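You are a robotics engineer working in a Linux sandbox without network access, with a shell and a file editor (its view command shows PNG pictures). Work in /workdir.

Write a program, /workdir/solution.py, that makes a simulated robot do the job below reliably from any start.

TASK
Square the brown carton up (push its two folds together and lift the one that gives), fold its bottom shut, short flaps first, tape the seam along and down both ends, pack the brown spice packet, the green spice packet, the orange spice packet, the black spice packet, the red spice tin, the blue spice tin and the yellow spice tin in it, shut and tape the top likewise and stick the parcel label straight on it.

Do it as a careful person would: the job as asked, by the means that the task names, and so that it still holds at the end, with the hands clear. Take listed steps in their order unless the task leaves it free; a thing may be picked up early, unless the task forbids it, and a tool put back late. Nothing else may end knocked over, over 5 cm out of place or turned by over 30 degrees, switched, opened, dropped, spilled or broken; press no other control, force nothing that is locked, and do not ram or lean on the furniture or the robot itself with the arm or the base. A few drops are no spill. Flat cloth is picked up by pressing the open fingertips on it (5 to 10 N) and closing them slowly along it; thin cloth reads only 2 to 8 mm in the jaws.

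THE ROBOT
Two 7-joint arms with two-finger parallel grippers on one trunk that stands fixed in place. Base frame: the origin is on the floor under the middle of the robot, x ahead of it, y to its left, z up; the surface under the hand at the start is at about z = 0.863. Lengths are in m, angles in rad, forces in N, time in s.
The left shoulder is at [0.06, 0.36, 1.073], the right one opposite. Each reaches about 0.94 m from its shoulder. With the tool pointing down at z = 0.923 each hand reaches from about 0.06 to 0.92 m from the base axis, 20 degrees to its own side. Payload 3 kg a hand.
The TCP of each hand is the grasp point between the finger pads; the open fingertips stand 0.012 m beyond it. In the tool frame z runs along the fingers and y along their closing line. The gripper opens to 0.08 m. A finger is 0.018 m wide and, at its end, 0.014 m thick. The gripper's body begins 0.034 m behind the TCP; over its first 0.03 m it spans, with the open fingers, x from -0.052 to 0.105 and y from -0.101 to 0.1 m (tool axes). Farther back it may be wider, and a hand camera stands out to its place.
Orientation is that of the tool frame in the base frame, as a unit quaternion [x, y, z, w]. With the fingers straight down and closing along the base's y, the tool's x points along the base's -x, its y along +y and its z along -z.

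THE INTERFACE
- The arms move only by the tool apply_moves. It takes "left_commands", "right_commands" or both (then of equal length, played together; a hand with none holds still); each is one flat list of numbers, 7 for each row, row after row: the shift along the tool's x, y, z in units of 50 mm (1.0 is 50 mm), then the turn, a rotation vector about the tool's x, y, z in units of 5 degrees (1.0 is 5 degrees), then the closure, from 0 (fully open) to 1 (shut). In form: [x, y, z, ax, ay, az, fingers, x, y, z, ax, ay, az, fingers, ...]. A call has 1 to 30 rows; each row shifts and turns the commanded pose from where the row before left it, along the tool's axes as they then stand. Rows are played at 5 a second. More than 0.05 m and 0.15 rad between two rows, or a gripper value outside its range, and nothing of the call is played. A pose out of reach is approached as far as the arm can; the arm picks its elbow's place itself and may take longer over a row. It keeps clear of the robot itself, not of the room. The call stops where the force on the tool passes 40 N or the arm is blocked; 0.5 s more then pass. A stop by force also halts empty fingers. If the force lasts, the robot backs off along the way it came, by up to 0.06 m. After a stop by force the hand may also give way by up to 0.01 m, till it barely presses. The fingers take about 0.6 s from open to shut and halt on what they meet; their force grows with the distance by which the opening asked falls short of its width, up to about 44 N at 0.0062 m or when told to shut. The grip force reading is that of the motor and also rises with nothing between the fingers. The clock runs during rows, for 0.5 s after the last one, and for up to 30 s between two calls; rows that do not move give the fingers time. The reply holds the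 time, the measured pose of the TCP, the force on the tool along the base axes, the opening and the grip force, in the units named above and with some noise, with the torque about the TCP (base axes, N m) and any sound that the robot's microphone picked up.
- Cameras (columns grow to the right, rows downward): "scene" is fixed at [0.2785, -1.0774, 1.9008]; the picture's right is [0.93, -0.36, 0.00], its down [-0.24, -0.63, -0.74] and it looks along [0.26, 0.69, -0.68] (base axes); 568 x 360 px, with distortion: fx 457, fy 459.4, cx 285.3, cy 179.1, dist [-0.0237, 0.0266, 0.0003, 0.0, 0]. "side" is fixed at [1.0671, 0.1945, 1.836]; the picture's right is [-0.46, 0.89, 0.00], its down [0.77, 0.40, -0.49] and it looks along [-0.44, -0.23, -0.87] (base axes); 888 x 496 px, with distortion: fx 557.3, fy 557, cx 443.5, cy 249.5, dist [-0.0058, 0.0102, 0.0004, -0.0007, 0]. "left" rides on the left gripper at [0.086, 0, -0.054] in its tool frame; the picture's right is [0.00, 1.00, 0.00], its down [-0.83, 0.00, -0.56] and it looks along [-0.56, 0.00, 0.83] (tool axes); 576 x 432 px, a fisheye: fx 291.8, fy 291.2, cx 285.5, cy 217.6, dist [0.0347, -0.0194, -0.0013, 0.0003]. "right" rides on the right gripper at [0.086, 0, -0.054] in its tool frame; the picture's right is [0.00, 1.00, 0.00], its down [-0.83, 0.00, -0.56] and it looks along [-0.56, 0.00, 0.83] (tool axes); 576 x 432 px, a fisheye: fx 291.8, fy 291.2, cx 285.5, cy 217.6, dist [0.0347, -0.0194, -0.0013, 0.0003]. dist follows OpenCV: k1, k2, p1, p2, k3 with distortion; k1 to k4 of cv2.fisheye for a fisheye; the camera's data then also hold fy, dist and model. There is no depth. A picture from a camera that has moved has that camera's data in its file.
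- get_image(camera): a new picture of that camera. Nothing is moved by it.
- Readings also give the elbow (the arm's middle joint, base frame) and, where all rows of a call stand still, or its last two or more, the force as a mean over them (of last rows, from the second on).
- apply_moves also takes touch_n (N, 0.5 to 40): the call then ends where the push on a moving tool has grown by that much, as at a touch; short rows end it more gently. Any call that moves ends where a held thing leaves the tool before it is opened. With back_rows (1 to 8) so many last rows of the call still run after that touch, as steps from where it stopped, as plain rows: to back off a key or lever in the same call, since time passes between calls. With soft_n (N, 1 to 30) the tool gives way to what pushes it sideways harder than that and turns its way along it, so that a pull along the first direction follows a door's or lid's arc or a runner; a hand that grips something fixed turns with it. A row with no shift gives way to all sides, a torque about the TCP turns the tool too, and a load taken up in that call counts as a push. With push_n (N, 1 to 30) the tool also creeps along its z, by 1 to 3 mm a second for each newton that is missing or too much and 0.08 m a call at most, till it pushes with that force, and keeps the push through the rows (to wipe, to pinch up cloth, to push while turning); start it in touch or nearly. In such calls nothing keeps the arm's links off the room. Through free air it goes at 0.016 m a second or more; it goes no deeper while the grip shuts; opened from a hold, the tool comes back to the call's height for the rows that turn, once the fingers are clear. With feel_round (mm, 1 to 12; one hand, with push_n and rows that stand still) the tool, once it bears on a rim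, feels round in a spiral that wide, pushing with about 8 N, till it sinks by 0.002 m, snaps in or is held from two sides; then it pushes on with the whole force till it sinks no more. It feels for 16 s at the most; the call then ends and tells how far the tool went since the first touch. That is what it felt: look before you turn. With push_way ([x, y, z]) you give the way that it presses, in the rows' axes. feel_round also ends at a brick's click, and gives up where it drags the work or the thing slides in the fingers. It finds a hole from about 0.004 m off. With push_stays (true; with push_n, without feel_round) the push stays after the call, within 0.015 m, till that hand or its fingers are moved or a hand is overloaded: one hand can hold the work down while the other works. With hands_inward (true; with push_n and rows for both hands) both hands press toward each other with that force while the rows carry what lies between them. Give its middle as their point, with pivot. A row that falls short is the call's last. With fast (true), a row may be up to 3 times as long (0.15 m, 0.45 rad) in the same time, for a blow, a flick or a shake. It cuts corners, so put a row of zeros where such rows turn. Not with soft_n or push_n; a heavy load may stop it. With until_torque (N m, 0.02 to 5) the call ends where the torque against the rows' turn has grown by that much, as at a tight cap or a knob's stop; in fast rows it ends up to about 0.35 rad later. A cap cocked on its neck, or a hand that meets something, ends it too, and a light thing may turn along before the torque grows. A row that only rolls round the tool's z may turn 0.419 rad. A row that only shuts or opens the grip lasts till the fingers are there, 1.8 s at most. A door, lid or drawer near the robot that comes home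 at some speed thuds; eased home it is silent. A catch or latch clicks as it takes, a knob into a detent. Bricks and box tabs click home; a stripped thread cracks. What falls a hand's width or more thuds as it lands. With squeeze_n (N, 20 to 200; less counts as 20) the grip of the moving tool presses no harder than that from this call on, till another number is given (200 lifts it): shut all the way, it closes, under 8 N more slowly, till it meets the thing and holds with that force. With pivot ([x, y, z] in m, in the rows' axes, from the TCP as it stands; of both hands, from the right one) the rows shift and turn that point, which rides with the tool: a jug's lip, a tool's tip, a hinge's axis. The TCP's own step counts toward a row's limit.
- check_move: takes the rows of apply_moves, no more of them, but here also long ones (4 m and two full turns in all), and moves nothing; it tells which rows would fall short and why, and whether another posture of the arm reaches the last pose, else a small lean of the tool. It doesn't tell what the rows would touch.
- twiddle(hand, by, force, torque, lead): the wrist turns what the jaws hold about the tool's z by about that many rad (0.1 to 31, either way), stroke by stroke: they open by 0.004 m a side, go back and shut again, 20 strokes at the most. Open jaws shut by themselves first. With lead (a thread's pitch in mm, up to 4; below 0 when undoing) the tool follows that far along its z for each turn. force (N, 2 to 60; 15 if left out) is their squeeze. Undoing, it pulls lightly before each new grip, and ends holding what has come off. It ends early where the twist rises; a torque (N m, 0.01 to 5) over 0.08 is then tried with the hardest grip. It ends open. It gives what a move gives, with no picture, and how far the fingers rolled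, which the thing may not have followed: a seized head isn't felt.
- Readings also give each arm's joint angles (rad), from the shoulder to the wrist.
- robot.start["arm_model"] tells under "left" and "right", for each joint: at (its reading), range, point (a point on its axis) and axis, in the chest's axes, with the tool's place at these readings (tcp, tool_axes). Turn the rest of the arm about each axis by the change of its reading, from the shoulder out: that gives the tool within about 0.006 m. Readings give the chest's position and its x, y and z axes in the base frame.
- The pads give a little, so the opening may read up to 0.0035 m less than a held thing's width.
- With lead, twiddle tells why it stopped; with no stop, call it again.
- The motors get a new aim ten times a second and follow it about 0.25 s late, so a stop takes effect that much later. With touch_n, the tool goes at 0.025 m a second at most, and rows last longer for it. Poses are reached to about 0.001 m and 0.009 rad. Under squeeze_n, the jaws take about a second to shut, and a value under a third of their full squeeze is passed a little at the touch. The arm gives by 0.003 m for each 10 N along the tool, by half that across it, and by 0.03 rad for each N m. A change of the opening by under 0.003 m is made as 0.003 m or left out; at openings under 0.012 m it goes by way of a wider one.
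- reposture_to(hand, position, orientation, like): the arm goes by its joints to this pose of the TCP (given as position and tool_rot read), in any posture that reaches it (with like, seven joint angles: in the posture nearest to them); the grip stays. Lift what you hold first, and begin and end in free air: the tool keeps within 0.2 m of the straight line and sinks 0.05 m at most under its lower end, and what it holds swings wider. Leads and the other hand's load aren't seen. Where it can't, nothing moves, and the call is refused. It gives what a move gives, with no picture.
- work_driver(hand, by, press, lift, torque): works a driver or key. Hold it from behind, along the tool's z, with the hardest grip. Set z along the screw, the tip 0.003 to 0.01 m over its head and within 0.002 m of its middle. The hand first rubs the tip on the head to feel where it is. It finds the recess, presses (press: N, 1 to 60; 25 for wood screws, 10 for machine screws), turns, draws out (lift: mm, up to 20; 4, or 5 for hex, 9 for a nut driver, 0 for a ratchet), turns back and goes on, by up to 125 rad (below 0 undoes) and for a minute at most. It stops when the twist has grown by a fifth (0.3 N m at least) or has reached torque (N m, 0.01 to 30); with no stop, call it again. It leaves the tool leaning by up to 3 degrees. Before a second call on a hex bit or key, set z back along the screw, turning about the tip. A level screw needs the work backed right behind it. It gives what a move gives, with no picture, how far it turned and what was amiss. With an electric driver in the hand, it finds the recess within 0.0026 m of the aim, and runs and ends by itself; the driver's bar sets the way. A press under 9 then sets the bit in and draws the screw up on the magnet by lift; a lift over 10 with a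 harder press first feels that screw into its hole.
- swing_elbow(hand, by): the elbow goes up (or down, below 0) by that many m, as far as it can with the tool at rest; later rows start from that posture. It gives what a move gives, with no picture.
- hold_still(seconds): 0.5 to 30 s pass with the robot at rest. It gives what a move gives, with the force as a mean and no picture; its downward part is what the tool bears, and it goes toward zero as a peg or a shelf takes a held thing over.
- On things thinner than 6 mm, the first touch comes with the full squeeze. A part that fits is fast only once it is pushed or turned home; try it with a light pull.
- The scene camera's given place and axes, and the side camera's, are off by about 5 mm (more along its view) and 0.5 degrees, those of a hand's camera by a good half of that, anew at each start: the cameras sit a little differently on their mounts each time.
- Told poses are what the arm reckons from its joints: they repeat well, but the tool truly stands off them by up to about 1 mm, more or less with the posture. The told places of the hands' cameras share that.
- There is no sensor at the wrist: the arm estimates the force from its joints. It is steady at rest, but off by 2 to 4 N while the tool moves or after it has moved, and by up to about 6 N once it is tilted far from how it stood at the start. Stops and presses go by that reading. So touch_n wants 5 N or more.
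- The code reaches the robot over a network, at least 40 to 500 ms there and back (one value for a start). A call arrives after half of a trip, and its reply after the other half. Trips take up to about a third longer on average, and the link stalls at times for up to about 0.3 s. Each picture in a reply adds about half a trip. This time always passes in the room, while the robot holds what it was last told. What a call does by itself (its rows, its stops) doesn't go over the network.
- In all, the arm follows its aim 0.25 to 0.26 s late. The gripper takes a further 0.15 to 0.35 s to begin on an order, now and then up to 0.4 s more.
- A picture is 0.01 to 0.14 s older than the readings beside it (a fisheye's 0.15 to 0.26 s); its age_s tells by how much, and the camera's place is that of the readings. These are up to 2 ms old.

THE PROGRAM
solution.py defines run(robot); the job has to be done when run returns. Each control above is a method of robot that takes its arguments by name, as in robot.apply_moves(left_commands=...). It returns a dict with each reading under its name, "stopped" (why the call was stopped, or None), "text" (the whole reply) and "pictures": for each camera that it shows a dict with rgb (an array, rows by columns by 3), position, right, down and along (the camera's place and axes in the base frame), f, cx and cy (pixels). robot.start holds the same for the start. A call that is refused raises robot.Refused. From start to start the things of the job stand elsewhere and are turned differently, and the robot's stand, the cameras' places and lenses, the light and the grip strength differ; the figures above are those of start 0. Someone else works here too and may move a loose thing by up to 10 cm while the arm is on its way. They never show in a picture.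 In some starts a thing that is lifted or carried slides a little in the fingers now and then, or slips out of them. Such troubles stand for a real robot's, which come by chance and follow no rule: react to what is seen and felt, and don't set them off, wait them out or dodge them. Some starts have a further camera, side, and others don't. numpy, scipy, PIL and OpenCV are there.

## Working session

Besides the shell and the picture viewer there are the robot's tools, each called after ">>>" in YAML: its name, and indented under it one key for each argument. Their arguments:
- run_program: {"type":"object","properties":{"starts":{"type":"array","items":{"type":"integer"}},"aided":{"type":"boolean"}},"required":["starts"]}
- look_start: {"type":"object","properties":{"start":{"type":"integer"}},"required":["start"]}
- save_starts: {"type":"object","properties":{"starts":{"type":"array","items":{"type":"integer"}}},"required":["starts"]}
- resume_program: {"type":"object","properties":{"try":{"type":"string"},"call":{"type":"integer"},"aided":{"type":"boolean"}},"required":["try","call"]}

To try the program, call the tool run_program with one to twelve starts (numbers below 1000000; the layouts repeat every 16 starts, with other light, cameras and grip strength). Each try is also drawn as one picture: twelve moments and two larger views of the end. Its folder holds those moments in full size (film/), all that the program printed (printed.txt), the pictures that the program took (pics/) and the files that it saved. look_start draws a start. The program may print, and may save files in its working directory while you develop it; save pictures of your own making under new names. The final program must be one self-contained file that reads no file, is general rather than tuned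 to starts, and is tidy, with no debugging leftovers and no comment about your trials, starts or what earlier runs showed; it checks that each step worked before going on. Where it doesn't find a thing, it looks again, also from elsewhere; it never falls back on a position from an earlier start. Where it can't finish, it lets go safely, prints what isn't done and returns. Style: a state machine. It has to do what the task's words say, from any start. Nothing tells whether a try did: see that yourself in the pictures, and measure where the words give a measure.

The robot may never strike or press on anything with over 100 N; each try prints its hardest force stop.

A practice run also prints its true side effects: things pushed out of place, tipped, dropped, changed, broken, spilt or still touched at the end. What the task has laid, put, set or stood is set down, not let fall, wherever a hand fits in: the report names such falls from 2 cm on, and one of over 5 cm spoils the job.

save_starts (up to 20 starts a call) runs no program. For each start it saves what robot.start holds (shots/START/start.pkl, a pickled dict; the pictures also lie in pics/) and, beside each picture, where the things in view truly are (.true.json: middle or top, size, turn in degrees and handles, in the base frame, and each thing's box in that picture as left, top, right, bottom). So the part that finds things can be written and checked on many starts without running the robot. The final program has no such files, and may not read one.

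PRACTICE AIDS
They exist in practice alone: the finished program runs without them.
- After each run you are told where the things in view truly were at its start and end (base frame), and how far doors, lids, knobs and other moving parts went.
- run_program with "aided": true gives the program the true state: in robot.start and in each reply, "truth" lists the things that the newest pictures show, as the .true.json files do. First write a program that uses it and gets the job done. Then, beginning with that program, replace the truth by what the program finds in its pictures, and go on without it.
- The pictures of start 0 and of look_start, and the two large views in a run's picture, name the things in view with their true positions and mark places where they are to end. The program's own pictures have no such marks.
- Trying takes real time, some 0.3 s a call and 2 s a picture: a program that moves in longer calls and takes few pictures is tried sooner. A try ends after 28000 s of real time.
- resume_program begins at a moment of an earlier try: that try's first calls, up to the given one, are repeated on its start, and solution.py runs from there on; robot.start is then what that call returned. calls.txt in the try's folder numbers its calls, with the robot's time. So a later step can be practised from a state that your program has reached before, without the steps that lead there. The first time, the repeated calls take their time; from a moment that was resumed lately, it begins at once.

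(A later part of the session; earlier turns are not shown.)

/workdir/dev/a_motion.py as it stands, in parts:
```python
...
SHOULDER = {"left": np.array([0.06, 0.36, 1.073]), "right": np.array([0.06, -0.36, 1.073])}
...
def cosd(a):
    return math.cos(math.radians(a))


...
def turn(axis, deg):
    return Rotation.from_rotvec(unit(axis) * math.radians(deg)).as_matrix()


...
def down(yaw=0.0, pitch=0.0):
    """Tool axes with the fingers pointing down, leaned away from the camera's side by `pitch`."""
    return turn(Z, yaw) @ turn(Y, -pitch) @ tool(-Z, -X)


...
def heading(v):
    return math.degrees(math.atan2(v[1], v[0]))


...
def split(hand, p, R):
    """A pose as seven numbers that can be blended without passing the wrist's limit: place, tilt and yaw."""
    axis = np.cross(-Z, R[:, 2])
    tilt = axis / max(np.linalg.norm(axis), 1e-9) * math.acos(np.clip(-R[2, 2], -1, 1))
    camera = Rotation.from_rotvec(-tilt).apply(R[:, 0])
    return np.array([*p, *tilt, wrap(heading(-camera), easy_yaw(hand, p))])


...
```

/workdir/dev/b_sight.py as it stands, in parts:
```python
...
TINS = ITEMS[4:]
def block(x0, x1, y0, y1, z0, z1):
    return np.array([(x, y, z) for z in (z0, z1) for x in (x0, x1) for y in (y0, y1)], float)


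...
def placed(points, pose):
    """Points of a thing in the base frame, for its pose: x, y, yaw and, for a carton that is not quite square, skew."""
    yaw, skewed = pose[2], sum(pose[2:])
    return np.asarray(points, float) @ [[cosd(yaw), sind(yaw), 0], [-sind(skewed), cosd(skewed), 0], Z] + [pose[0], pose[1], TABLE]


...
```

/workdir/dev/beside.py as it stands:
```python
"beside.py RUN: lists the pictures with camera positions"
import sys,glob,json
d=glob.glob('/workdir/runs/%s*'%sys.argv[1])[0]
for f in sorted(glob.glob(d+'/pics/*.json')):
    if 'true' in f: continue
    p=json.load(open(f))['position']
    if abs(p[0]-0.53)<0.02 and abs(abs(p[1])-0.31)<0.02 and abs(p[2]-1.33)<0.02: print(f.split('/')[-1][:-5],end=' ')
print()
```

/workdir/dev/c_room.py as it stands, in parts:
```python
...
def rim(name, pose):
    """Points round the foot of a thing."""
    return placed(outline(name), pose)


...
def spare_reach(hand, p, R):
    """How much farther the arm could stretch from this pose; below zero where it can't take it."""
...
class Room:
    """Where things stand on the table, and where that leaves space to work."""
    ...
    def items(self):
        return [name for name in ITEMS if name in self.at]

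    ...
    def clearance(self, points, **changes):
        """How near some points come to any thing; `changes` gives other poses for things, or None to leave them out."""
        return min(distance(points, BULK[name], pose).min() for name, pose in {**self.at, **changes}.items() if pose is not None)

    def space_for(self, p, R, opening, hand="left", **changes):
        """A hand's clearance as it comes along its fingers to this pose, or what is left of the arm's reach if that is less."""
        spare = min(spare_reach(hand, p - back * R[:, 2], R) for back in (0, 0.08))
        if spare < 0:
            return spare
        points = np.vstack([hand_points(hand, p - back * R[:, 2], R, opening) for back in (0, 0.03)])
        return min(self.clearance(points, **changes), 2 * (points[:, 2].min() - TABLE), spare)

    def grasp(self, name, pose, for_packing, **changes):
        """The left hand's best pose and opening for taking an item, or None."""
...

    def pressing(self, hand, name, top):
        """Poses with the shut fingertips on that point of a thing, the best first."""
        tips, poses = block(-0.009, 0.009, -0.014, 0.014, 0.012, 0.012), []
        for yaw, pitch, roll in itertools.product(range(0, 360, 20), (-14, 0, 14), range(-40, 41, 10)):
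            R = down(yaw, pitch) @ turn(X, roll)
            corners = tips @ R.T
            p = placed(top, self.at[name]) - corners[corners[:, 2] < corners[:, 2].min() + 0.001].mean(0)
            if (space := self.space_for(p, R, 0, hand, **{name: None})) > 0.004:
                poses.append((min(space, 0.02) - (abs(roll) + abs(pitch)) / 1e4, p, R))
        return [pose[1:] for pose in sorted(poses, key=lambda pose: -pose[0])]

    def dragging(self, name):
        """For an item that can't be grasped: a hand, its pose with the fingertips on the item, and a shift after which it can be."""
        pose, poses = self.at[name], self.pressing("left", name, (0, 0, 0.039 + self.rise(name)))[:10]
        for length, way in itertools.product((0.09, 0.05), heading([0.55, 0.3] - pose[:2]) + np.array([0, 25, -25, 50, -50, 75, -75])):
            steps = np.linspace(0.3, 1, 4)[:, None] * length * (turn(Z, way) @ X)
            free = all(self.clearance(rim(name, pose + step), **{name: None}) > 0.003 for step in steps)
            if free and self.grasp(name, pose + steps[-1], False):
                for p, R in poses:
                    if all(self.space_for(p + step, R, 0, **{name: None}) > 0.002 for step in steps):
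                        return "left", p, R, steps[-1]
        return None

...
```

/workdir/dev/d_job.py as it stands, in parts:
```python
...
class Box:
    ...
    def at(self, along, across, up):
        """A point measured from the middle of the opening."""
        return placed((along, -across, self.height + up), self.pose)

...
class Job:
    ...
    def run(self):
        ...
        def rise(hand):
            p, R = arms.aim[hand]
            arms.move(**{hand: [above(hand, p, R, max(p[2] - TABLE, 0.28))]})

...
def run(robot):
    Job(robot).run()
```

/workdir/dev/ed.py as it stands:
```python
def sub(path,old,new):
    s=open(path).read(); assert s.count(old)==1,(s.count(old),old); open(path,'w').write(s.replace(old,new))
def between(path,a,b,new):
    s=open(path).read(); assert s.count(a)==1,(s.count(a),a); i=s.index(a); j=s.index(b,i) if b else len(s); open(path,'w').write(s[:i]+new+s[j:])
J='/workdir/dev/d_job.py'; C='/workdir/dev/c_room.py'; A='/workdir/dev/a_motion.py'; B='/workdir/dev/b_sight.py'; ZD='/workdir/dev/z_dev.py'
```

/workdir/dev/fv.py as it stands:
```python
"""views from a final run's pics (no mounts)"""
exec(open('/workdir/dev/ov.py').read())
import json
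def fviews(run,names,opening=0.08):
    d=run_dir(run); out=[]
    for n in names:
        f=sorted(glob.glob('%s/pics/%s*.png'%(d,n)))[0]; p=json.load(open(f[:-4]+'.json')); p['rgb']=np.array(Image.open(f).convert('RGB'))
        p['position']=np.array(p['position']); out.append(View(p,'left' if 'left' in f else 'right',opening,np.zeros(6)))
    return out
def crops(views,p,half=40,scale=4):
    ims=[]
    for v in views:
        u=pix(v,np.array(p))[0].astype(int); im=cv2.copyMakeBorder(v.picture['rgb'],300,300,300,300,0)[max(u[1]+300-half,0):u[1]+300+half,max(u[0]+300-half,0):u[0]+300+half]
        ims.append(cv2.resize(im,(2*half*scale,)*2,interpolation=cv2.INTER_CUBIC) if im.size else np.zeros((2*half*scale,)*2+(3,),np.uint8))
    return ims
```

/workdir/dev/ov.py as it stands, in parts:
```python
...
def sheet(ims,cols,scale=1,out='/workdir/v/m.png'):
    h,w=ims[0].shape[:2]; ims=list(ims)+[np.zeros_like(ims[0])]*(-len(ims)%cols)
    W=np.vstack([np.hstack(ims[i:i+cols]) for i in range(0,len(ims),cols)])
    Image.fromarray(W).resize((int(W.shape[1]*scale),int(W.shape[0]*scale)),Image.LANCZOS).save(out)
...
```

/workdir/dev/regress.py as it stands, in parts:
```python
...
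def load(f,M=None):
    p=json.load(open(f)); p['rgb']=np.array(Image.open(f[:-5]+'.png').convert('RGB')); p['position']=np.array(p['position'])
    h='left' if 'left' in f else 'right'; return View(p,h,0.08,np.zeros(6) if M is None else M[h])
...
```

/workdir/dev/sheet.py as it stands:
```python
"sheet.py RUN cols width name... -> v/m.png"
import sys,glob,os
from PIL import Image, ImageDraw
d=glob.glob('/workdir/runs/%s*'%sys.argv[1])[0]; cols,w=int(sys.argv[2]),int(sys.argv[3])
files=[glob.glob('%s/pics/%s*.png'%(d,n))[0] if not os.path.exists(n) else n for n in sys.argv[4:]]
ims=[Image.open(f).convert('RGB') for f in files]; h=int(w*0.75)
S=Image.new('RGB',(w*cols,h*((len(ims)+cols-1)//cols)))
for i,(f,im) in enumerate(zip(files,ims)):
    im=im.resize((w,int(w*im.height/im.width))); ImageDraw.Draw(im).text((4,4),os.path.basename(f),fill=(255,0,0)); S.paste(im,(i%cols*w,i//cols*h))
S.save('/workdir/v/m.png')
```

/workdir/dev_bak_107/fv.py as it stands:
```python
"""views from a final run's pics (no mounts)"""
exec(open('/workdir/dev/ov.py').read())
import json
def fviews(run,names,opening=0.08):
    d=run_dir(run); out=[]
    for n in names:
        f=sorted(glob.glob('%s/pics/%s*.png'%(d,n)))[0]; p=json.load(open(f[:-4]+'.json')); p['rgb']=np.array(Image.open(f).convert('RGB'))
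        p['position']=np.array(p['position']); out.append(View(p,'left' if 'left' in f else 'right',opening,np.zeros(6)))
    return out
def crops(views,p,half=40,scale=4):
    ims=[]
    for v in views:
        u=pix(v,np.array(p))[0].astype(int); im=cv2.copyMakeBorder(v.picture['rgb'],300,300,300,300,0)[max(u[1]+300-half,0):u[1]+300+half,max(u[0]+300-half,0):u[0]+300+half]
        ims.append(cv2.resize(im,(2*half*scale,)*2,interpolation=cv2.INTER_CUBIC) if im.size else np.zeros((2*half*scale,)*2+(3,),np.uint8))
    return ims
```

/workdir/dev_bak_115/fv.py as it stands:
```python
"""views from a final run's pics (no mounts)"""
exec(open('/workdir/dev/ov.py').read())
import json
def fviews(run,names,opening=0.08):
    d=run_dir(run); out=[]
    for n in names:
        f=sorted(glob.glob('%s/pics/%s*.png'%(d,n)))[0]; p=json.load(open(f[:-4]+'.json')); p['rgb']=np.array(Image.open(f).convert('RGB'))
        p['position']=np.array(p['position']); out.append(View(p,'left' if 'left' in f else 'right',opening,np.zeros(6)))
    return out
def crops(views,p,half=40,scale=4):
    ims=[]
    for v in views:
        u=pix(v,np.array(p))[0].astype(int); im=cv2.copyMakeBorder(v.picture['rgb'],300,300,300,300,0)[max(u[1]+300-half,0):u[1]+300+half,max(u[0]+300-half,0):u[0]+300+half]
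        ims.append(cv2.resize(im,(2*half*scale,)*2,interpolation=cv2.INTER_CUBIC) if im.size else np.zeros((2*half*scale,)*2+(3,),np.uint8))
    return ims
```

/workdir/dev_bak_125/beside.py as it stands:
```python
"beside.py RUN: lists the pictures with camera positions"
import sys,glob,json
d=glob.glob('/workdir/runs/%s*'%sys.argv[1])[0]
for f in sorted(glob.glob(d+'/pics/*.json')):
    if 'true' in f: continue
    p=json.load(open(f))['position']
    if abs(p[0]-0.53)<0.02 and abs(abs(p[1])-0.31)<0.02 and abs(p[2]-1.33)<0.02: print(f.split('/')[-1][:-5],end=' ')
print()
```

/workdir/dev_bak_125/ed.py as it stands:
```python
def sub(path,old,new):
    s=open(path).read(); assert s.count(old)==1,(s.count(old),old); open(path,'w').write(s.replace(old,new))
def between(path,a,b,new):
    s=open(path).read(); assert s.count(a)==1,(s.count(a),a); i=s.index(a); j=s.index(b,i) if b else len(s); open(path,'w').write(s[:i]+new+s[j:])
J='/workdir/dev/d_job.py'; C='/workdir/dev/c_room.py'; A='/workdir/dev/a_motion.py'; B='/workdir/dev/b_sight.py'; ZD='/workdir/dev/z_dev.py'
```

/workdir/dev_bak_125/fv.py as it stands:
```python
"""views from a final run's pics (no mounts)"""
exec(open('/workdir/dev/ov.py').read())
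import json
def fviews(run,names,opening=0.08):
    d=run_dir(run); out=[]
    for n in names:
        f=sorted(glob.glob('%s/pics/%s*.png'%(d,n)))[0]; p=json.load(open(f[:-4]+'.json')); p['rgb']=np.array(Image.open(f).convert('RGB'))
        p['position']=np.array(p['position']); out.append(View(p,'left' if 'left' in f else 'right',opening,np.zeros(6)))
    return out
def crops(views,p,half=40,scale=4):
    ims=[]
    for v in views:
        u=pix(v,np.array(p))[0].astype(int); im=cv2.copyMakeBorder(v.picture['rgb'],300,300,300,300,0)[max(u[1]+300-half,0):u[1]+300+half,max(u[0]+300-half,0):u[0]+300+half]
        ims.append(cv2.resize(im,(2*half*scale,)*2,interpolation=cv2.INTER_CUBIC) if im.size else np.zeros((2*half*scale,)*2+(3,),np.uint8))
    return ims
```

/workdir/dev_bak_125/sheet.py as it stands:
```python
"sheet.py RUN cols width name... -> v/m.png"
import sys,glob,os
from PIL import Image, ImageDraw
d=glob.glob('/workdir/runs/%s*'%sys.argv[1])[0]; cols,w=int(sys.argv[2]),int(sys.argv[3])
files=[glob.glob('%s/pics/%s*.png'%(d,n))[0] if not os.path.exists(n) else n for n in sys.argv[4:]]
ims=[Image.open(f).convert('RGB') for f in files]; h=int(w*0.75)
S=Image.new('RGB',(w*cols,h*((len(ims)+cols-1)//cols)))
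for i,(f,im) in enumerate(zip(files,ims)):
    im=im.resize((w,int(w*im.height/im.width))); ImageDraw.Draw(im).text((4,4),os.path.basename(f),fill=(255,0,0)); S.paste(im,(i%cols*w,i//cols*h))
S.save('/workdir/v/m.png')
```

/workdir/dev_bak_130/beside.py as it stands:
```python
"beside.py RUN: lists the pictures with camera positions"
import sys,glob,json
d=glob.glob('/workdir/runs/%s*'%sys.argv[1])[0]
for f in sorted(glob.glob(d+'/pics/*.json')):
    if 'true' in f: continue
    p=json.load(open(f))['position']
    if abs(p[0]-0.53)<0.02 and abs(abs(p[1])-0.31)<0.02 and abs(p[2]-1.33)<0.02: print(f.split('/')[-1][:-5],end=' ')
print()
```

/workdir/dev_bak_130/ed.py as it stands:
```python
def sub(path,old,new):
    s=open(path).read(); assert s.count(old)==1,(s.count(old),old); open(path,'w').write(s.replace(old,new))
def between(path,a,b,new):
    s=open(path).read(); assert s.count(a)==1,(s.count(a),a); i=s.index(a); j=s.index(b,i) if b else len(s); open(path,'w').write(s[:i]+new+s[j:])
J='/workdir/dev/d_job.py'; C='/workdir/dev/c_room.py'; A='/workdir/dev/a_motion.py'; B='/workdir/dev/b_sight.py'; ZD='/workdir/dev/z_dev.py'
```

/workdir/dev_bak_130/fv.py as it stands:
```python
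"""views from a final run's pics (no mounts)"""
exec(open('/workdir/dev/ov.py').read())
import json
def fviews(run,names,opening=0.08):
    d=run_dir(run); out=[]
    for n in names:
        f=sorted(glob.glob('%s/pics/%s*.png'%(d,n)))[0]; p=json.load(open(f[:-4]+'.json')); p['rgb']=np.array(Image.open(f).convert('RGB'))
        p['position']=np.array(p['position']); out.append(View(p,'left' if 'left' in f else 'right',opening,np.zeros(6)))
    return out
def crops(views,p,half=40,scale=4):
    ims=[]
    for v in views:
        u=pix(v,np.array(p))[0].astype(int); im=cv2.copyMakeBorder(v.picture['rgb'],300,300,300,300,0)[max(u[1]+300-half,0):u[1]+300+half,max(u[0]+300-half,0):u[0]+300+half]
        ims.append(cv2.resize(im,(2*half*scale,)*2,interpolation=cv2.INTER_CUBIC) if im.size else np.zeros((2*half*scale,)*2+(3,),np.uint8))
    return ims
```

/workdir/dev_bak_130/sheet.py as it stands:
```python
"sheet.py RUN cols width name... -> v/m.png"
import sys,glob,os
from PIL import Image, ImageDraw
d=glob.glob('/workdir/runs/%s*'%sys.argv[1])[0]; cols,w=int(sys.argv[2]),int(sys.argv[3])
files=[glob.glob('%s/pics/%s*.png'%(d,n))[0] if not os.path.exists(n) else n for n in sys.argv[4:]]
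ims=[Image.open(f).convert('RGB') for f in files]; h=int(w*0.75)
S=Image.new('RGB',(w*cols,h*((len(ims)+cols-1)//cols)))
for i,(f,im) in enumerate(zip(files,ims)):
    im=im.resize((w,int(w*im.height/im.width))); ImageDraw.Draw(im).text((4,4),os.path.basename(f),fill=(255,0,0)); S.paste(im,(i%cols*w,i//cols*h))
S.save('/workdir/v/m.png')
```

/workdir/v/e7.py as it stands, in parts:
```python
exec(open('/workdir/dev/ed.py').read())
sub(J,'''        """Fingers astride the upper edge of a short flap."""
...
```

View /workdir/v/m.png

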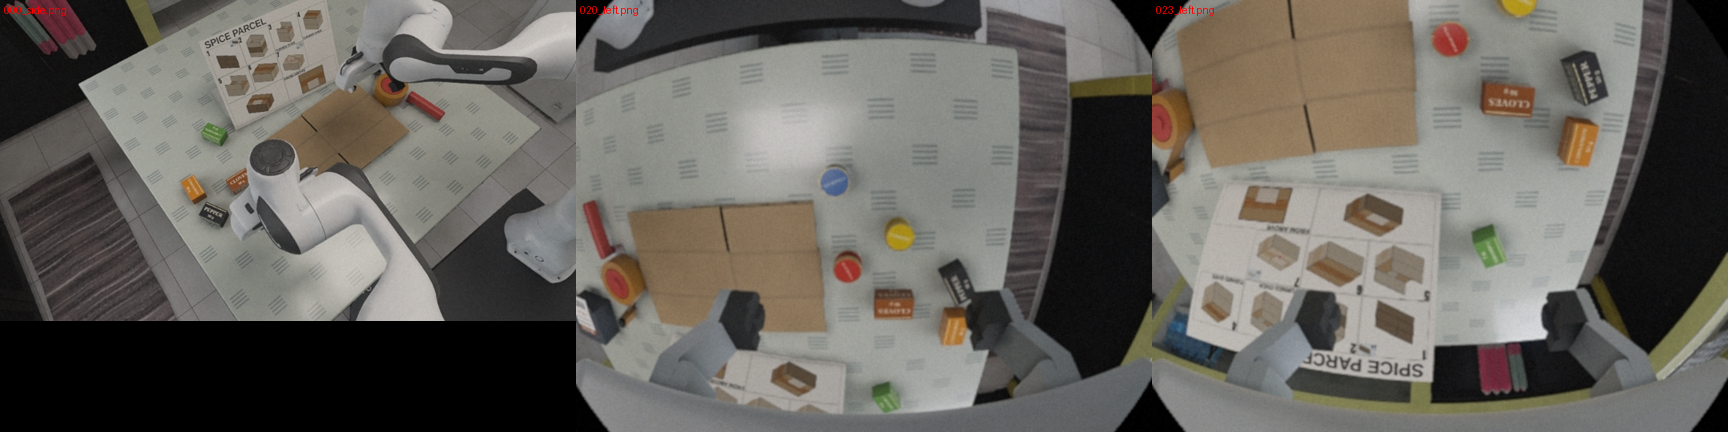

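```bash
cd /workdir; cat > /tmp/t.py <<'EOF'
exec(open('/workdir/dev/fv.py').read())
import time
def mk(g):
    room=Room(); room.corner=(0.2443906483277527, 0.5088390816456038, 2.0)
    room.at={k:np.array(v) for k,v in {'gun': [0.5563, -0.3477, 10.1013], 'leaflet': [0.8559, -0.0009, -6.5576], 'feeder': [0.7856, -0.4816, -7.4209],
 'flat':[0.656,0.013,-88],'brown':[0.707,0.298,-91],'green':g,'orange':[0.767,0.422,178],'black':[0.664,0.414,-151],'red':[0.626,0.216,27],'blue':[0.478,0.198,113],'yellow':[0.567,0.301,73]}.items()}; room.form={k:k for k in room.at}
    return room
room=mk([0.984,0.297,25]); name='green'
tips=block(-0.009, 0.009, -0.014, 0.014, 0.012, 0.012); out=[]
for off in (0,-0.012,-0.024):
  for yaw, pitch, roll in itertools.product(range(0, 360, 20), range(-56,57,14), range(-50, 51, 10)):
    R = down(yaw, pitch) @ turn(X, roll); corners = tips @ R.T
    p = placed((off,0,0.039), room.at[name]) - corners[corners[:, 2] < corners[:, 2].min() + 0.001].mean(0)
    s=room.space_for(p,R,0,'left',green=None)
    if s>0.004: out.append((round(float(s),4),round(spare_reach('left',p,R),4),off,yaw,pitch,roll,round(math.degrees(math.acos(-R[2,2])))))
print(len(out))
for o in sorted(out,reverse=True)[:30]: print(o)
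print('current planner coverage (g grasp, d drag, . none)')
for yaw in (25,70,115,160):
    print('yaw',yaw)
    for y in (0.25,0.27,0.3,0.33,0.37):
        row=''
        for x in (0.92,0.94,0.96,0.98,1.0,1.02):
            r=mk([x,y,yaw])
            row+=' X' if r.clearance(rim('green',r.at['green']),green=None)<0 else ' g' if r.grasp('green',r.at['green'],False) else ' d' if r.dragging('green') else ' .'
        print(y,row)
EOF
time python3 /tmp/t.py
```

```text
31
(0.0146, 0.0146, -0.024, 280, 14, -40, 42)
(0.0137, 0.0137, -0.024, 260, -14, -40, 42)
(0.0129, 0.0129, -0.024, 240, -14, -40, 42)
(0.0121, 0.0121, -0.024, 260, 0, -40, 40)
(0.0116, 0.0121, -0.012, 240, -28, -40, 47)
(0.0111, 0.0123, -0.012, 300, 28, -40, 47)
(0.0106, 0.0106, -0.024, 300, 28, -30, 40)
(0.0098, 0.0099, -0.012, 320, 42, -20, 46)
(0.0098, 0.0098, -0.024, 260, 14, -40, 42)
(0.0097, 0.0097, -0.024, 280, 0, -40, 40)
(0.0095, 0.0131, -0.024, 340, 42, 10, 43)
(0.009, 0.009, -0.024, 320, 42, -10, 43)
(0.0081, 0.0089, -0.024, 300, 14, -40, 42)
(0.008, 0.0227, -0.024, 300, 28, -40, 47)
(0.0056, 0.0276, -0.024, 260, -14, -50, 51)
(0.0056, 0.0271, -0.024, 280, 14, -50, 51)
(0.0056, 0.0173, -0.012, 260, -14, -50, 51)
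(0.0056, 0.0168, -0.012, 280, 14, -50, 51)
(0.0056, 0.0069, 0, 260, -14, -50, 51)
(0.0056, 0.0064, 0, 280, 14, -50, 51)
(0.0055, 0.0225, -0.024, 240, -28, -40, 47)
(0.0054, 0.0269, -0.024, 260, 0, -50, 50)
(0.0054, 0.025, -0.024, 280, 0, -50, 50)
(0.0054, 0.0165, -0.012, 260, 0, -50, 50)
(0.0054, 0.0147, -0.012, 280, 0, -50, 50)
(0.0052, 0.0217, -0.024, 280, -14, -50, 51)
(0.0052, 0.0115, -0.012, 280, -14, -50, 51)
(0.0046, 0.0098, -0.024, 80, -14, 40, 42)
(0.0046, 0.006, 0, 260, 0, -50, 50)
(0.0044, 0.0044, 0, 280, 0, -50, 50)
current planner coverage (g grasp, d drag, . none)
yaw 25
0.25  g d . . . .
0.27  g d d . . .
0.3  g d d . . .
0.33  g g g g . .
0.37  g g g g . .
yaw 70
0.25  d d . . . .
0.27  g d d . . .
0.3  g g d . . .
0.33  g g g . . .
0.37  g g g . . .
yaw 115
0.25  g g . . . .
0.27  g g d . . .
0.3  g g d . . .
0.33  g g g . . .
0.37  g g g . . .
yaw 160
0.25  g g . . . .
0.27  g g g . . .
0.3  g g g g g .
0.33  g g g g g .
0.37  g g g g g .
real	2m13.719s
user	2m13.795s
sys	0m0.051s
```

```bash
cd /workdir; python3 - <<'EOF'
exec(open('dev/ed.py').read())
sub(C,'''    def pressing(self, hand, name, top):
        """Poses with the shut fingertips on that point of a thing, the best first."""''','''    def pressing(self, hand, name, top, pitches=(-14, 0, 14), rolls=range(-40, 41, 10)):
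        """Poses with the shut fingertips on that point of a thing, the best first."""''')
sub(C,'''itertools.product(range(0, 360, 20), (-14, 0, 14), range(-40, 41, 10)):''','''itertools.product(range(0, 360, 20), pitches, rolls):''')
sub(C,'''        """For an item that can't be grasped: a hand, its pose with the fingertips on the item, and a shift after which it can be."""
        pose, poses = self.at[name], self.pressing("left", name, (0, 0, 0.039 + self.rise(name)))[:10]
''','''        """For an item that can't be grasped: a hand, its pose with the fingertips on the item, and a shift after which it can be.

        Far out, the hand leans more and presses nearer to a packet's end, though not so near as to tip it."""
        pose, top = self.at[name], (0.039 + self.rise(name)) * Z
        nearer = 0 if name in TINS else 0.012 * np.sign(cosd(heading(SHOULDER["left"] - pose) - pose[2]))
        poses = (self.pressing("left", name, top)
                 or self.pressing("left", name, top + nearer * X, range(-56, 57, 8), range(-48, 49, 8)))[:10]
''')
EOF
cat > /tmp/t.py <<'EOF'
exec(open('/workdir/dev/fv.py').read())
import time
def mk(g):
    room=Room(); room.corner=(0.2443906483277527, 0.5088390816456038, 2.0)
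    room.at={k:np.array(v) for k,v in {'gun': [0.5563, -0.3477, 10.1013], 'leaflet': [0.8559, -0.0009, -6.5576], 'feeder': [0.7856, -0.4816, -7.4209],
 'flat':[0.656,0.013,-88],'brown':[0.707,0.298,-91],'green':g,'orange':[0.767,0.422,178],'black':[0.664,0.414,-151],'red':[0.626,0.216,27],'blue':[0.478,0.198,113],'yellow':[0.567,0.301,73]}.items()}; room.form={k:k for k in room.at}
    return room
t=time.time(); d=mk([0.984,0.297,25]).dragging('green'); print(time.time()-t,d and (d[1],d[2][:,2],d[3]))
for yaw in (25,70,115,160):
    print('yaw',yaw)
    for y in (0.25,0.27,0.3,0.35):
        row=''
        for x in (0.96,0.975,0.99,1.005):
            r=mk([x,y,yaw])
            row+=' X' if r.clearance(rim('green',r.at['green']),green=None)<0 else ' d' if r.dragging('green') else ' .'
        print(y,row)
EOF
time python3 /tmp/t.py; python3 - <<'EOF'
import json,glob
seen=set()
for f in sorted(glob.glob('/workdir/shots/*/pics/*side*.true.json')+glob.glob('/workdir/shots/*/pics/*scene*.true.json')):
    j=json.load(open(f)); 
    L=j if isinstance(j,list) else j.get('things',j.get('truth',[]))
    for t in L:
        if 'spice' in t.get('name',''):
            p=t.get('middle') or t.get('top')
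            if p[0]>0.86: seen.add((int(f.split('/')[3])%16,round(p[0],3),round(p[1],3)))
print(sorted(seen))
EOF
```

```text
1.123033046722412 (array([0.97356756, 0.29185042, 0.92043359]), array([ 0.73185479, -0.12904574, -0.66913061]), array([-0.08999785,  0.0006221 ,  0.        ]))
yaw 25
0.25  d d . .
0.27  d d d .
0.3  d d d .
0.35  d d d .
yaw 70
0.25  d . . .
0.27  d d . .
0.3  d d d .
0.35  d d d .
yaw 115
0.25  d d . .
0.27  d d . .
0.3  d d d .
0.35  d d d .
yaw 160
0.25  d d d .
0.27  d d d .
0.3  d d d .
0.35  d d d .
real	1m25.855s
user	1m25.905s
sys	0m0.052s
Traceback (most recent call last):
  File "<stdin>", line 9, in <module>
TypeError: 'NoneType' object is not subscriptable
```

```bash
cd /workdir; cat dev/[a-y]_*.py > final_v7.py; cp final_v7.py solution.py; awk 'length>140' solution.py; python3 -c "import solution"
```

```text
(no output)
```

>>> resume_program:
  try: "131_start135"
  call: 19

```text
start 135: the program ran to its end; ended at 1139 s after 484 calls; force stops 0; side effects: none; picture: runs/132_start135/film.png
truly, at the start (base frame, m): brown carton middle [0.656, 0.046, 0.865], turned -88.0 degrees; spice packet middle [0.707, 0.298, 0.882], turned -91.0 degrees; brown carton inside top [0.611, 0.045, 0.951], turned -88.0 degrees; spice packet middle [0.894, 0.273, 0.882], turned 27.0 degrees; spice packet middle [0.767, 0.422, 0.882], turned 178.0 degrees; spice packet middle [0.664, 0.414, 0.882], turned -151.0 degrees; spice tin middle [0.626, 0.216, 0.882], turned 27.0 degrees; spice tin middle [0.478, 0.198, 0.882], turned 113.0 degrees; spice tin middle [0.567, 0.301, 0.882], turned 73.0 degrees; parcel label middle [0.785, -0.483, 0.938], turned -97.0 degrees; brown carton back wall middle [0.662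, -0.123, 0.875], turned to 178.0 degrees (shut 90.0, open 0.0); brown carton back bottom flap middle [0.568, -0.127, 0.875], turned to 0.0 degrees (shut 90.0, open 0.0); brown carton back top flap middle [0.755, -0.12, 0.875], turned to 0.0 degrees (shut 90.0, open 0.0); red tape gun middle [0.646, -0.314, 0.892], turned 10.0 degrees; brown carton front bottom flap middle [0.562, 0.043, 0.865], turned to 0.0 degrees (shut 90.0, open 0.0); brown carton left wall middle [0.654, 0.082, 0.872], turned to 2.0 degrees (shut 90.0, open 0.0)
truly, at the end (base frame, m): brown carton middle [0.532, -0.069, 0.915], turned 176.0 degrees; spice packet middle [0.63, 0.057, 0.889], turned 102.0 degrees; spice packet middle [0.449, 0.07, 0.889], turned -105.0 degrees; spice packet middle [0.495, 0.062, 0.889], turned -107.0 degrees; spice packet middle [0.556, 0.055, 0.887], turned -94.0 degrees; parcel label middle [0.533, -0.024, 0.968], turned -94.0 degrees; red tape gun middle [0.65, -0.312, 0.892], turned 10.0 degrees; label feeder middle [0.811, -0.486, 0.9], turned -97.0 degrees; brown carton back top flap middle [0.54, 0.061, 0.966], turned to 90.2 degrees (shut 90.0, open 0.0); brown carton right top flap middle [0.459, 0.024, 0.962], turned to 89.9 degrees (shut 90.0, open 0.0); brown carton left top flap middle [0.616, 0.012, 0.962], turned to 89.9 degrees (shut 90.0, open 0.0); brown carton back wall middle [0.543, 0.105, 0.915], turned to 90.4 degrees (shut 90.0, open 0.0); brown carton front top flap middle [0.535, -0.026, 0.966], turned to 90.2 degrees (shut 90.0, open 0.0)
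truly, parts that move: brown carton back wall turns from 90 (shut) to 0 (open) degrees: 178 at the start, 90.4 to 178 on the way, 90.4 at the end; brown carton back bottom flap turns from 90 (shut) to 0 (open) degrees: 0 at the start, -0.1 to 90.3 on the way, 90 at the end; brown carton back top flap turns from 90 (shut) to 0 (open) degrees: 0 at the start, 0 to 90.3 on the way, 90.2 at the end; brown carton front bottom flap turns from 90 (shut) to 0 (open) degrees: 0 at the start, 0 to 90.3 on the way, 90 at the end; brown carton left wall turns from 90 (shut) to 0 (open) degrees: 2 at the start, 2 to 131.2 on the way, 89.6 at the end; brown carton left bottom flap turns from 90 (shut) to 0 (open) degrees: 0 at the start, -0.6 to 116.2 on the way, 89.7 at the end; brown carton left top flap turns from 90 (shut) to 0 (open) degrees: 0 at the start, -1.5 to 117.3 on the way, 89.9 at the end; brown carton front top flap turns from 90 (shut) to 0 (open) degrees: 0 at the start, 0 to 90.3 on the way, 90.2 at the end
```

```bash
cd /workdir; ls runs/132_start135/pics | grep png | head -14 | tr '\n' ' '; python3 dev/beside.py 132_start135 | tr ' ' '\n' | grep . | tail -10 | tr '\n' ' '; python3 - <<'EOF'
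import glob,os,subprocess
fs=sorted(glob.glob('/workdir/runs/132_start135/pics/*_left.png'))
b=subprocess.run('python3 dev/beside.py 132_start135',shell=True,capture_output=True,text=True).stdout.split()
subprocess.run(['python3','dev/sheet.py','132_start135','4','440',fs[2],fs[4],fs[6],b[-9]])
EOF
```

```text
024_left.png 026_left.png 027_right.png 030_left.png 031_right.png 033_left.png 034_right.png 045_left.png 047_left.png 050_left.png 053_left.png 067_left.png 070_left.png 081_left.png 441_left 442_right 450_left 451_right 469_left 470_right 535_left 536_right 549_left 550_right 
```

View /workdir/v/m.png

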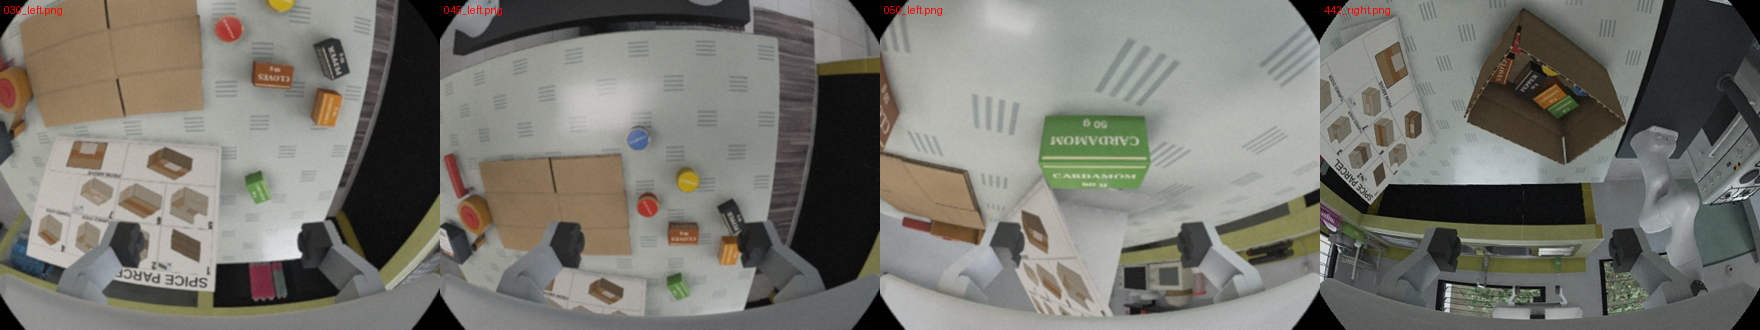

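```bash
cd /workdir; cp -r dev dev_bak_133; cmp solution.py final_v7.py
```

```text
(no output)
```

>>> run_program:
  starts: [137,138,139,140,141,142,143,144,145,146,147,148]

```text
start 137: the program ran to its end; ended at 1218 s after 489 calls; force stops 0; side effects: none; picture: runs/133_start137/film.png
truly, at the start (base frame, m): spice packet middle [0.733, 0.089, 0.882], turned 162.0 degrees; brown carton inside top [0.516, 0.061, 0.951], turned -170.0 degrees; spice packet middle [0.501, 0.277, 0.882], turned 72.0 degrees; spice packet middle [0.704, 0.201, 0.882], turned 146.0 degrees; spice packet middle [0.704, 0.364, 0.882], turned 146.0 degrees; spice tin middle [0.374, 0.256, 0.882], turned 169.0 degrees; spice tin middle [0.604, 0.312, 0.882], turned -57.0 degrees; spice tin middle [0.426, 0.387, 0.882], turned -28.0 degrees; parcel label middle [0.679, -0.554, 0.938], turned -94.0 degrees; brown carton left top flap middle [0.573, -0.066, 0.872], turned to 0.0 degrees (shut 90.0, open 0.0); brown carton front top flap middle [0.539, -0.075, 0.865], turned to 0.0 degrees (shut 90.0, open 0.0); brown carton left wall middle [0.558, 0.023, 0.872], turned to 2.0 degrees (shut 90.0, open 0.0); brown carton back top flap middle [0.372, -0.104, 0.875], turned to 0.0 degrees (shut 90.0, open 0.0); brown carton back wall middle [0.356, -0.012, 0.875], turned to 178.0 degrees (shut 90.0, open 0.0); brown carton left bottom flap middle [0.543, 0.112, 0.872], turned to 0.0 degrees (shut 90.0, open 0.0); brown carton front bottom flap middle [0.507, 0.109, 0.865], turned to 0.0 degrees (shut 90.0, open 0.0)
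truly, at the end (base frame, m): brown carton middle [0.529, -0.066, 0.915], turned 175.0 degrees; spice packet middle [0.628, 0.056, 0.889], turned -79.0 degrees; spice packet middle [0.449, 0.075, 0.889], turned -107.0 degrees; spice packet middle [0.493, 0.066, 0.889], turned 73.0 degrees; spice packet middle [0.554, 0.057, 0.887], turned -95.0 degrees; spice tin middle [0.625, -0.018, 0.89], turned 142.0 degrees; spice tin middle [0.447, -0.001, 0.89], turned -129.0 degrees; spice tin middle [0.535, -0.008, 0.886], turned -89.0 degrees; parcel label middle [0.528, -0.018, 0.968], turned -95.0 degrees; label feeder middle [0.705, -0.556, 0.9], turned -94.0 degrees; red tape gun middle [0.532, -0.283, 0.892], turned 16.0 degrees; brown carton back top flap middle [0.539, 0.064, 0.966], turned to 90.2 degrees (shut 90.0, open 0.0); brown carton right top flap middle [0.457, 0.029, 0.962], turned to 89.9 degrees (shut 90.0, open 0.0); brown carton left top flap middle [0.614, 0.013, 0.962], turned to 89.9 degrees (shut 90.0, open 0.0); brown carton back wall middle [0.543, 0.107, 0.915], turned to 90.9 degrees (shut 90.0, open 0.0); brown carton front top flap middle [0.533, -0.023, 0.966], turned to 90.2 degrees (shut 90.0, open 0.0)
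truly, parts that move: brown carton left top flap turns from 90 (shut) to 0 (open) degrees: 0 at the start, -1.5 to 117.5 on the way, 89.9 at the end; brown carton front top flap turns from 90 (shut) to 0 (open) degrees: 0 at the start, 0 to 90.3 on the way, 90.2 at the end; brown carton left wall turns from 90 (shut) to 0 (open) degrees: 2 at the start, 2 to 131 on the way, 89.1 at the end; brown carton back top flap turns from 90 (shut) to 0 (open) degrees: 0 at the start, 0 to 90.3 on the way, 90.2 at the end; brown carton back wall turns from 90 (shut) to 0 (open) degrees: 178 at the start, 90.3 to 178 on the way, 90.9 at the end; brown carton left bottom flap turns from 90 (shut) to 0 (open) degrees: 0 at the start, -0.8 to 119.6 on the way, 89.7 at the end; brown carton front bottom flap turns from 90 (shut) to 0 (open) degrees: 0 at the start, 0 to 90.3 on the way, 90 at the end; brown carton back bottom flap turns from 90 (shut) to 0 (open) degrees: 0 at the start, -0.3 to 90.3 on the way, 90 at the end

start 138: the program ran to its end; ended at 866 s after 285 calls; force stops 0; side effects: none; picture: runs/133_start138/film.png
truly, at the start (base frame, m): brown carton middle [0.589, -0.013, 0.865], turned -83.0 degrees; spice packet middle [0.392, 0.288, 0.882], turned 67.0 degrees; brown carton inside top [0.544, -0.019, 0.951], turned -83.0 degrees; spice packet middle [0.592, 0.161, 0.882], turned -166.0 degrees; spice packet middle [0.726, 0.348, 0.882], turned 74.0 degrees; spice packet middle [0.814, 0.129, 0.882], turned 39.0 degrees; spice tin middle [0.616, 0.285, 0.882], turned -92.0 degrees; spice tin middle [0.676, 0.196, 0.882], turned 101.0 degrees; spice tin middle [0.525, 0.281, 0.882], turned -117.0 degrees; parcel label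 middle [0.758, -0.556, 0.938], turned -87.0 degrees; brown carton back bottom flap middle [0.518, -0.194, 0.875], turned to 0.0 degrees (shut 90.0, open 0.0); brown carton right bottom flap middle [0.526, -0.228, 0.868], turned to -0.0 degrees (shut 90.0, open 0.0); brown carton back wall middle [0.611, -0.182, 0.875], turned to 178.0 degrees (shut 90.0, open 0.0); brown carton front bottom flap middle [0.496, -0.025, 0.865], turned to 0.0 degrees (shut 90.0, open 0.0); brown carton left bottom flap middle [0.495, 0.01, 0.872], turned to 0.0 degrees (shut 90.0, open 0.0); brown carton left wall middle [0.584, 0.022, 0.872], turned to 2.0 degrees (shut 90.0, open 0.0)
truly, at the end (base frame, m): brown carton middle [0.519, -0.069, 0.999], turned -4.0 degrees; spice packet middle [0.392, 0.288, 0.882], turned 67.0 degrees; brown carton inside top [0.526, 0.017, 1.044], turned -4.0 degrees; spice packet middle [0.548, 0.371, 0.882], turned -180.0 degrees; spice packet middle [0.726, 0.348, 0.882], turned 74.0 degrees; spice packet middle [0.814, 0.129, 0.882], turned 39.0 degrees; spice tin middle [0.616, 0.285, 0.882], turned -92.0 degrees; spice tin middle [0.37, 0.169, 0.882], turned 111.0 degrees; spice tin middle [0.525, 0.281, 0.882], turned -117.0 degrees; parcel label middle [0.758, -0.556, 0.938], turned -87.0 degrees; brown carton back bottom flap middle [0.531, 0.07, 1.076], turned to 52.9 degrees (shut 90.0, open 0.0); brown carton back wall middle [0.534, 0.104, 0.999], turned to 90.6 degrees (shut 90.0, open 0.0); brown carton left bottom flap middle [0.448, 0.023, 1.048], turned to 87.9 degrees (shut 90.0, open 0.0); brown carton right bottom flap middle [0.605, 0.012, 1.048], turned to 87.9 degrees (shut 90.0, open 0.0); brown carton front bottom flap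 middle [0.522, -0.035, 1.076], turned to 52.9 degrees (shut 90.0, open 0.0); label feeder middle [0.784, -0.555, 0.9], turned -87.0 degrees
truly, parts that move: brown carton back bottom flap turns from 90 (shut) to 0 (open) degrees: 0 at the start, -1.1 to 90.3 on the way, 52.9 at the end; brown carton right bottom flap turns from 90 (shut) to 0 (open) degrees: -0 at the start, -1.3 to 120.2 on the way, 87.9 at the end; brown carton back wall turns from 90 (shut) to 0 (open) degrees: 178 at the start, 90.4 to 178 on the way, 90.6 at the end; brown carton front bottom flap turns from 90 (shut) to 0 (open) degrees: 0 at the start, 0 to 90.3 on the way, 52.9 at the end; brown carton left bottom flap turns from 90 (shut) to 0 (open) degrees: 0 at the start, -1 to 119.4 on the way, 87.9 at the end; brown carton left wall turns from 90 (shut) to 0 (open) degrees: 2 at the start, 2 to 131.8 on the way, 89.4 at the end; brown carton left top flap turns from 90 (shut) to 0 (open) degrees: 0 at the start, 0 to 0 on the way, 0 at the end; brown carton right top flap turns from 90 (shut) to 0 (open) degrees: -0 at the start, -0 to -0 on the way, -0 at the end
tape: the held thing has slipped out
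tape: there is no room to shift: gun
tape: there is no room to shift: gun
tape: there is no room to shift: gun
tape: there is no room to shift: gun
tape: there is no room to shift: gun
tape: there is no room to shift: gun
tape: there is no room to shift: gun
tape: there is no room to shift: gun
tape: there is no room to shift: gun
tape: there is no room to shift: gun
tape: there is no room to shift: gun
Not done: tape the bottom; pack the brown item; pack the green item; pack the orange item; pack the black item; pack the red item; pack the blue item; pack the yellow item; fold the top shut; tape the top; stick the label on straight; see that the tape gun is in its place.

start 139: the program ran to its end; ended at 1031 s after 462 calls; force stops 0; side effects: none; picture: runs/133_start139/film.png
truly, at the start (base frame, m): brown carton middle [0.596, 0.032, 0.865], turned -109.0 degrees; spice packet middle [0.882, 0.293, 0.882], turned -171.0 degrees; brown carton inside top [0.554, 0.046, 0.951], turned -109.0 degrees; spice packet middle [0.487, 0.441, 0.882], turned -3.0 degrees; spice packet middle [0.762, 0.311, 0.882], turned -59.0 degrees; spice packet middle [0.601, 0.336, 0.882], turned 151.0 degrees; spice tin middle [0.557, 0.252, 0.882], turned -176.0 degrees; spice tin middle [0.495, 0.345, 0.882], turned 33.0 degrees; spice tin middle [0.672, 0.216, 0.882], turned -134.0 degrees; parcel label middle [0.68, -0.49, 0.938], turned -106.0 degrees; brown carton back bottom flap middle [0.452, -0.099, 0.875], turned to 0.0 degrees (shut 90.0, open 0.0); brown carton back wall middle [0.541, -0.129, 0.875], turned to 178.0 degrees (shut 90.0, open 0.0); brown carton front bottom flap middle [0.507, 0.062, 0.865], turned to 0.0 degrees (shut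 90.0, open 0.0); brown carton right bottom flap middle [0.444, -0.133, 0.868], turned to -0.0 degrees (shut 90.0, open 0.0); brown carton left bottom flap middle [0.522, 0.094, 0.872], turned to 0.0 degrees (shut 90.0, open 0.0); brown carton right wall middle [0.529, -0.163, 0.868], turned to 2.0 degrees (shut 90.0, open 0.0)
truly, at the end (base frame, m): brown carton middle [0.531, -0.067, 0.915], turned 176.0 degrees; spice packet middle [0.626, 0.058, 0.889], turned -72.0 degrees; brown carton inside top [0.537, 0.02, 0.871], turned 176.0 degrees; spice packet middle [0.45, 0.072, 0.889], turned 72.0 degrees; spice packet middle [0.494, 0.064, 0.889], turned 72.0 degrees; spice packet middle [0.555, 0.06, 0.887], turned -93.0 degrees; spice tin middle [0.627, -0.02, 0.89], turned 142.0 degrees; spice tin middle [0.447, -0.003, 0.89], turned -16.0 degrees; spice tin middle [0.538, -0.009, 0.886], turned -179.0 degrees; parcel label middle [0.533, -0.022, 0.968], turned -94.0 degrees; red tape gun middle [0.588, -0.356, 0.892], turned 4.0 degrees; label feeder middle [0.705, -0.497, 0.9], turned -106.0 degrees; brown carton back top flap middle [0.54, 0.064, 0.966], turned to 90.2 degrees (shut 90.0, open 0.0); brown carton right top flap middle [0.459, 0.026, 0.962], turned to 90.0 degrees (shut 90.0, open 0.0); brown carton left top flap middle [0.616, 0.015, 0.962], turned to 90.0 degrees (shut 90.0, open 0.0); brown carton back wall middle [0.543, 0.107, 0.915], turned to 90.2 degrees (shut 90.0, open 0.0)
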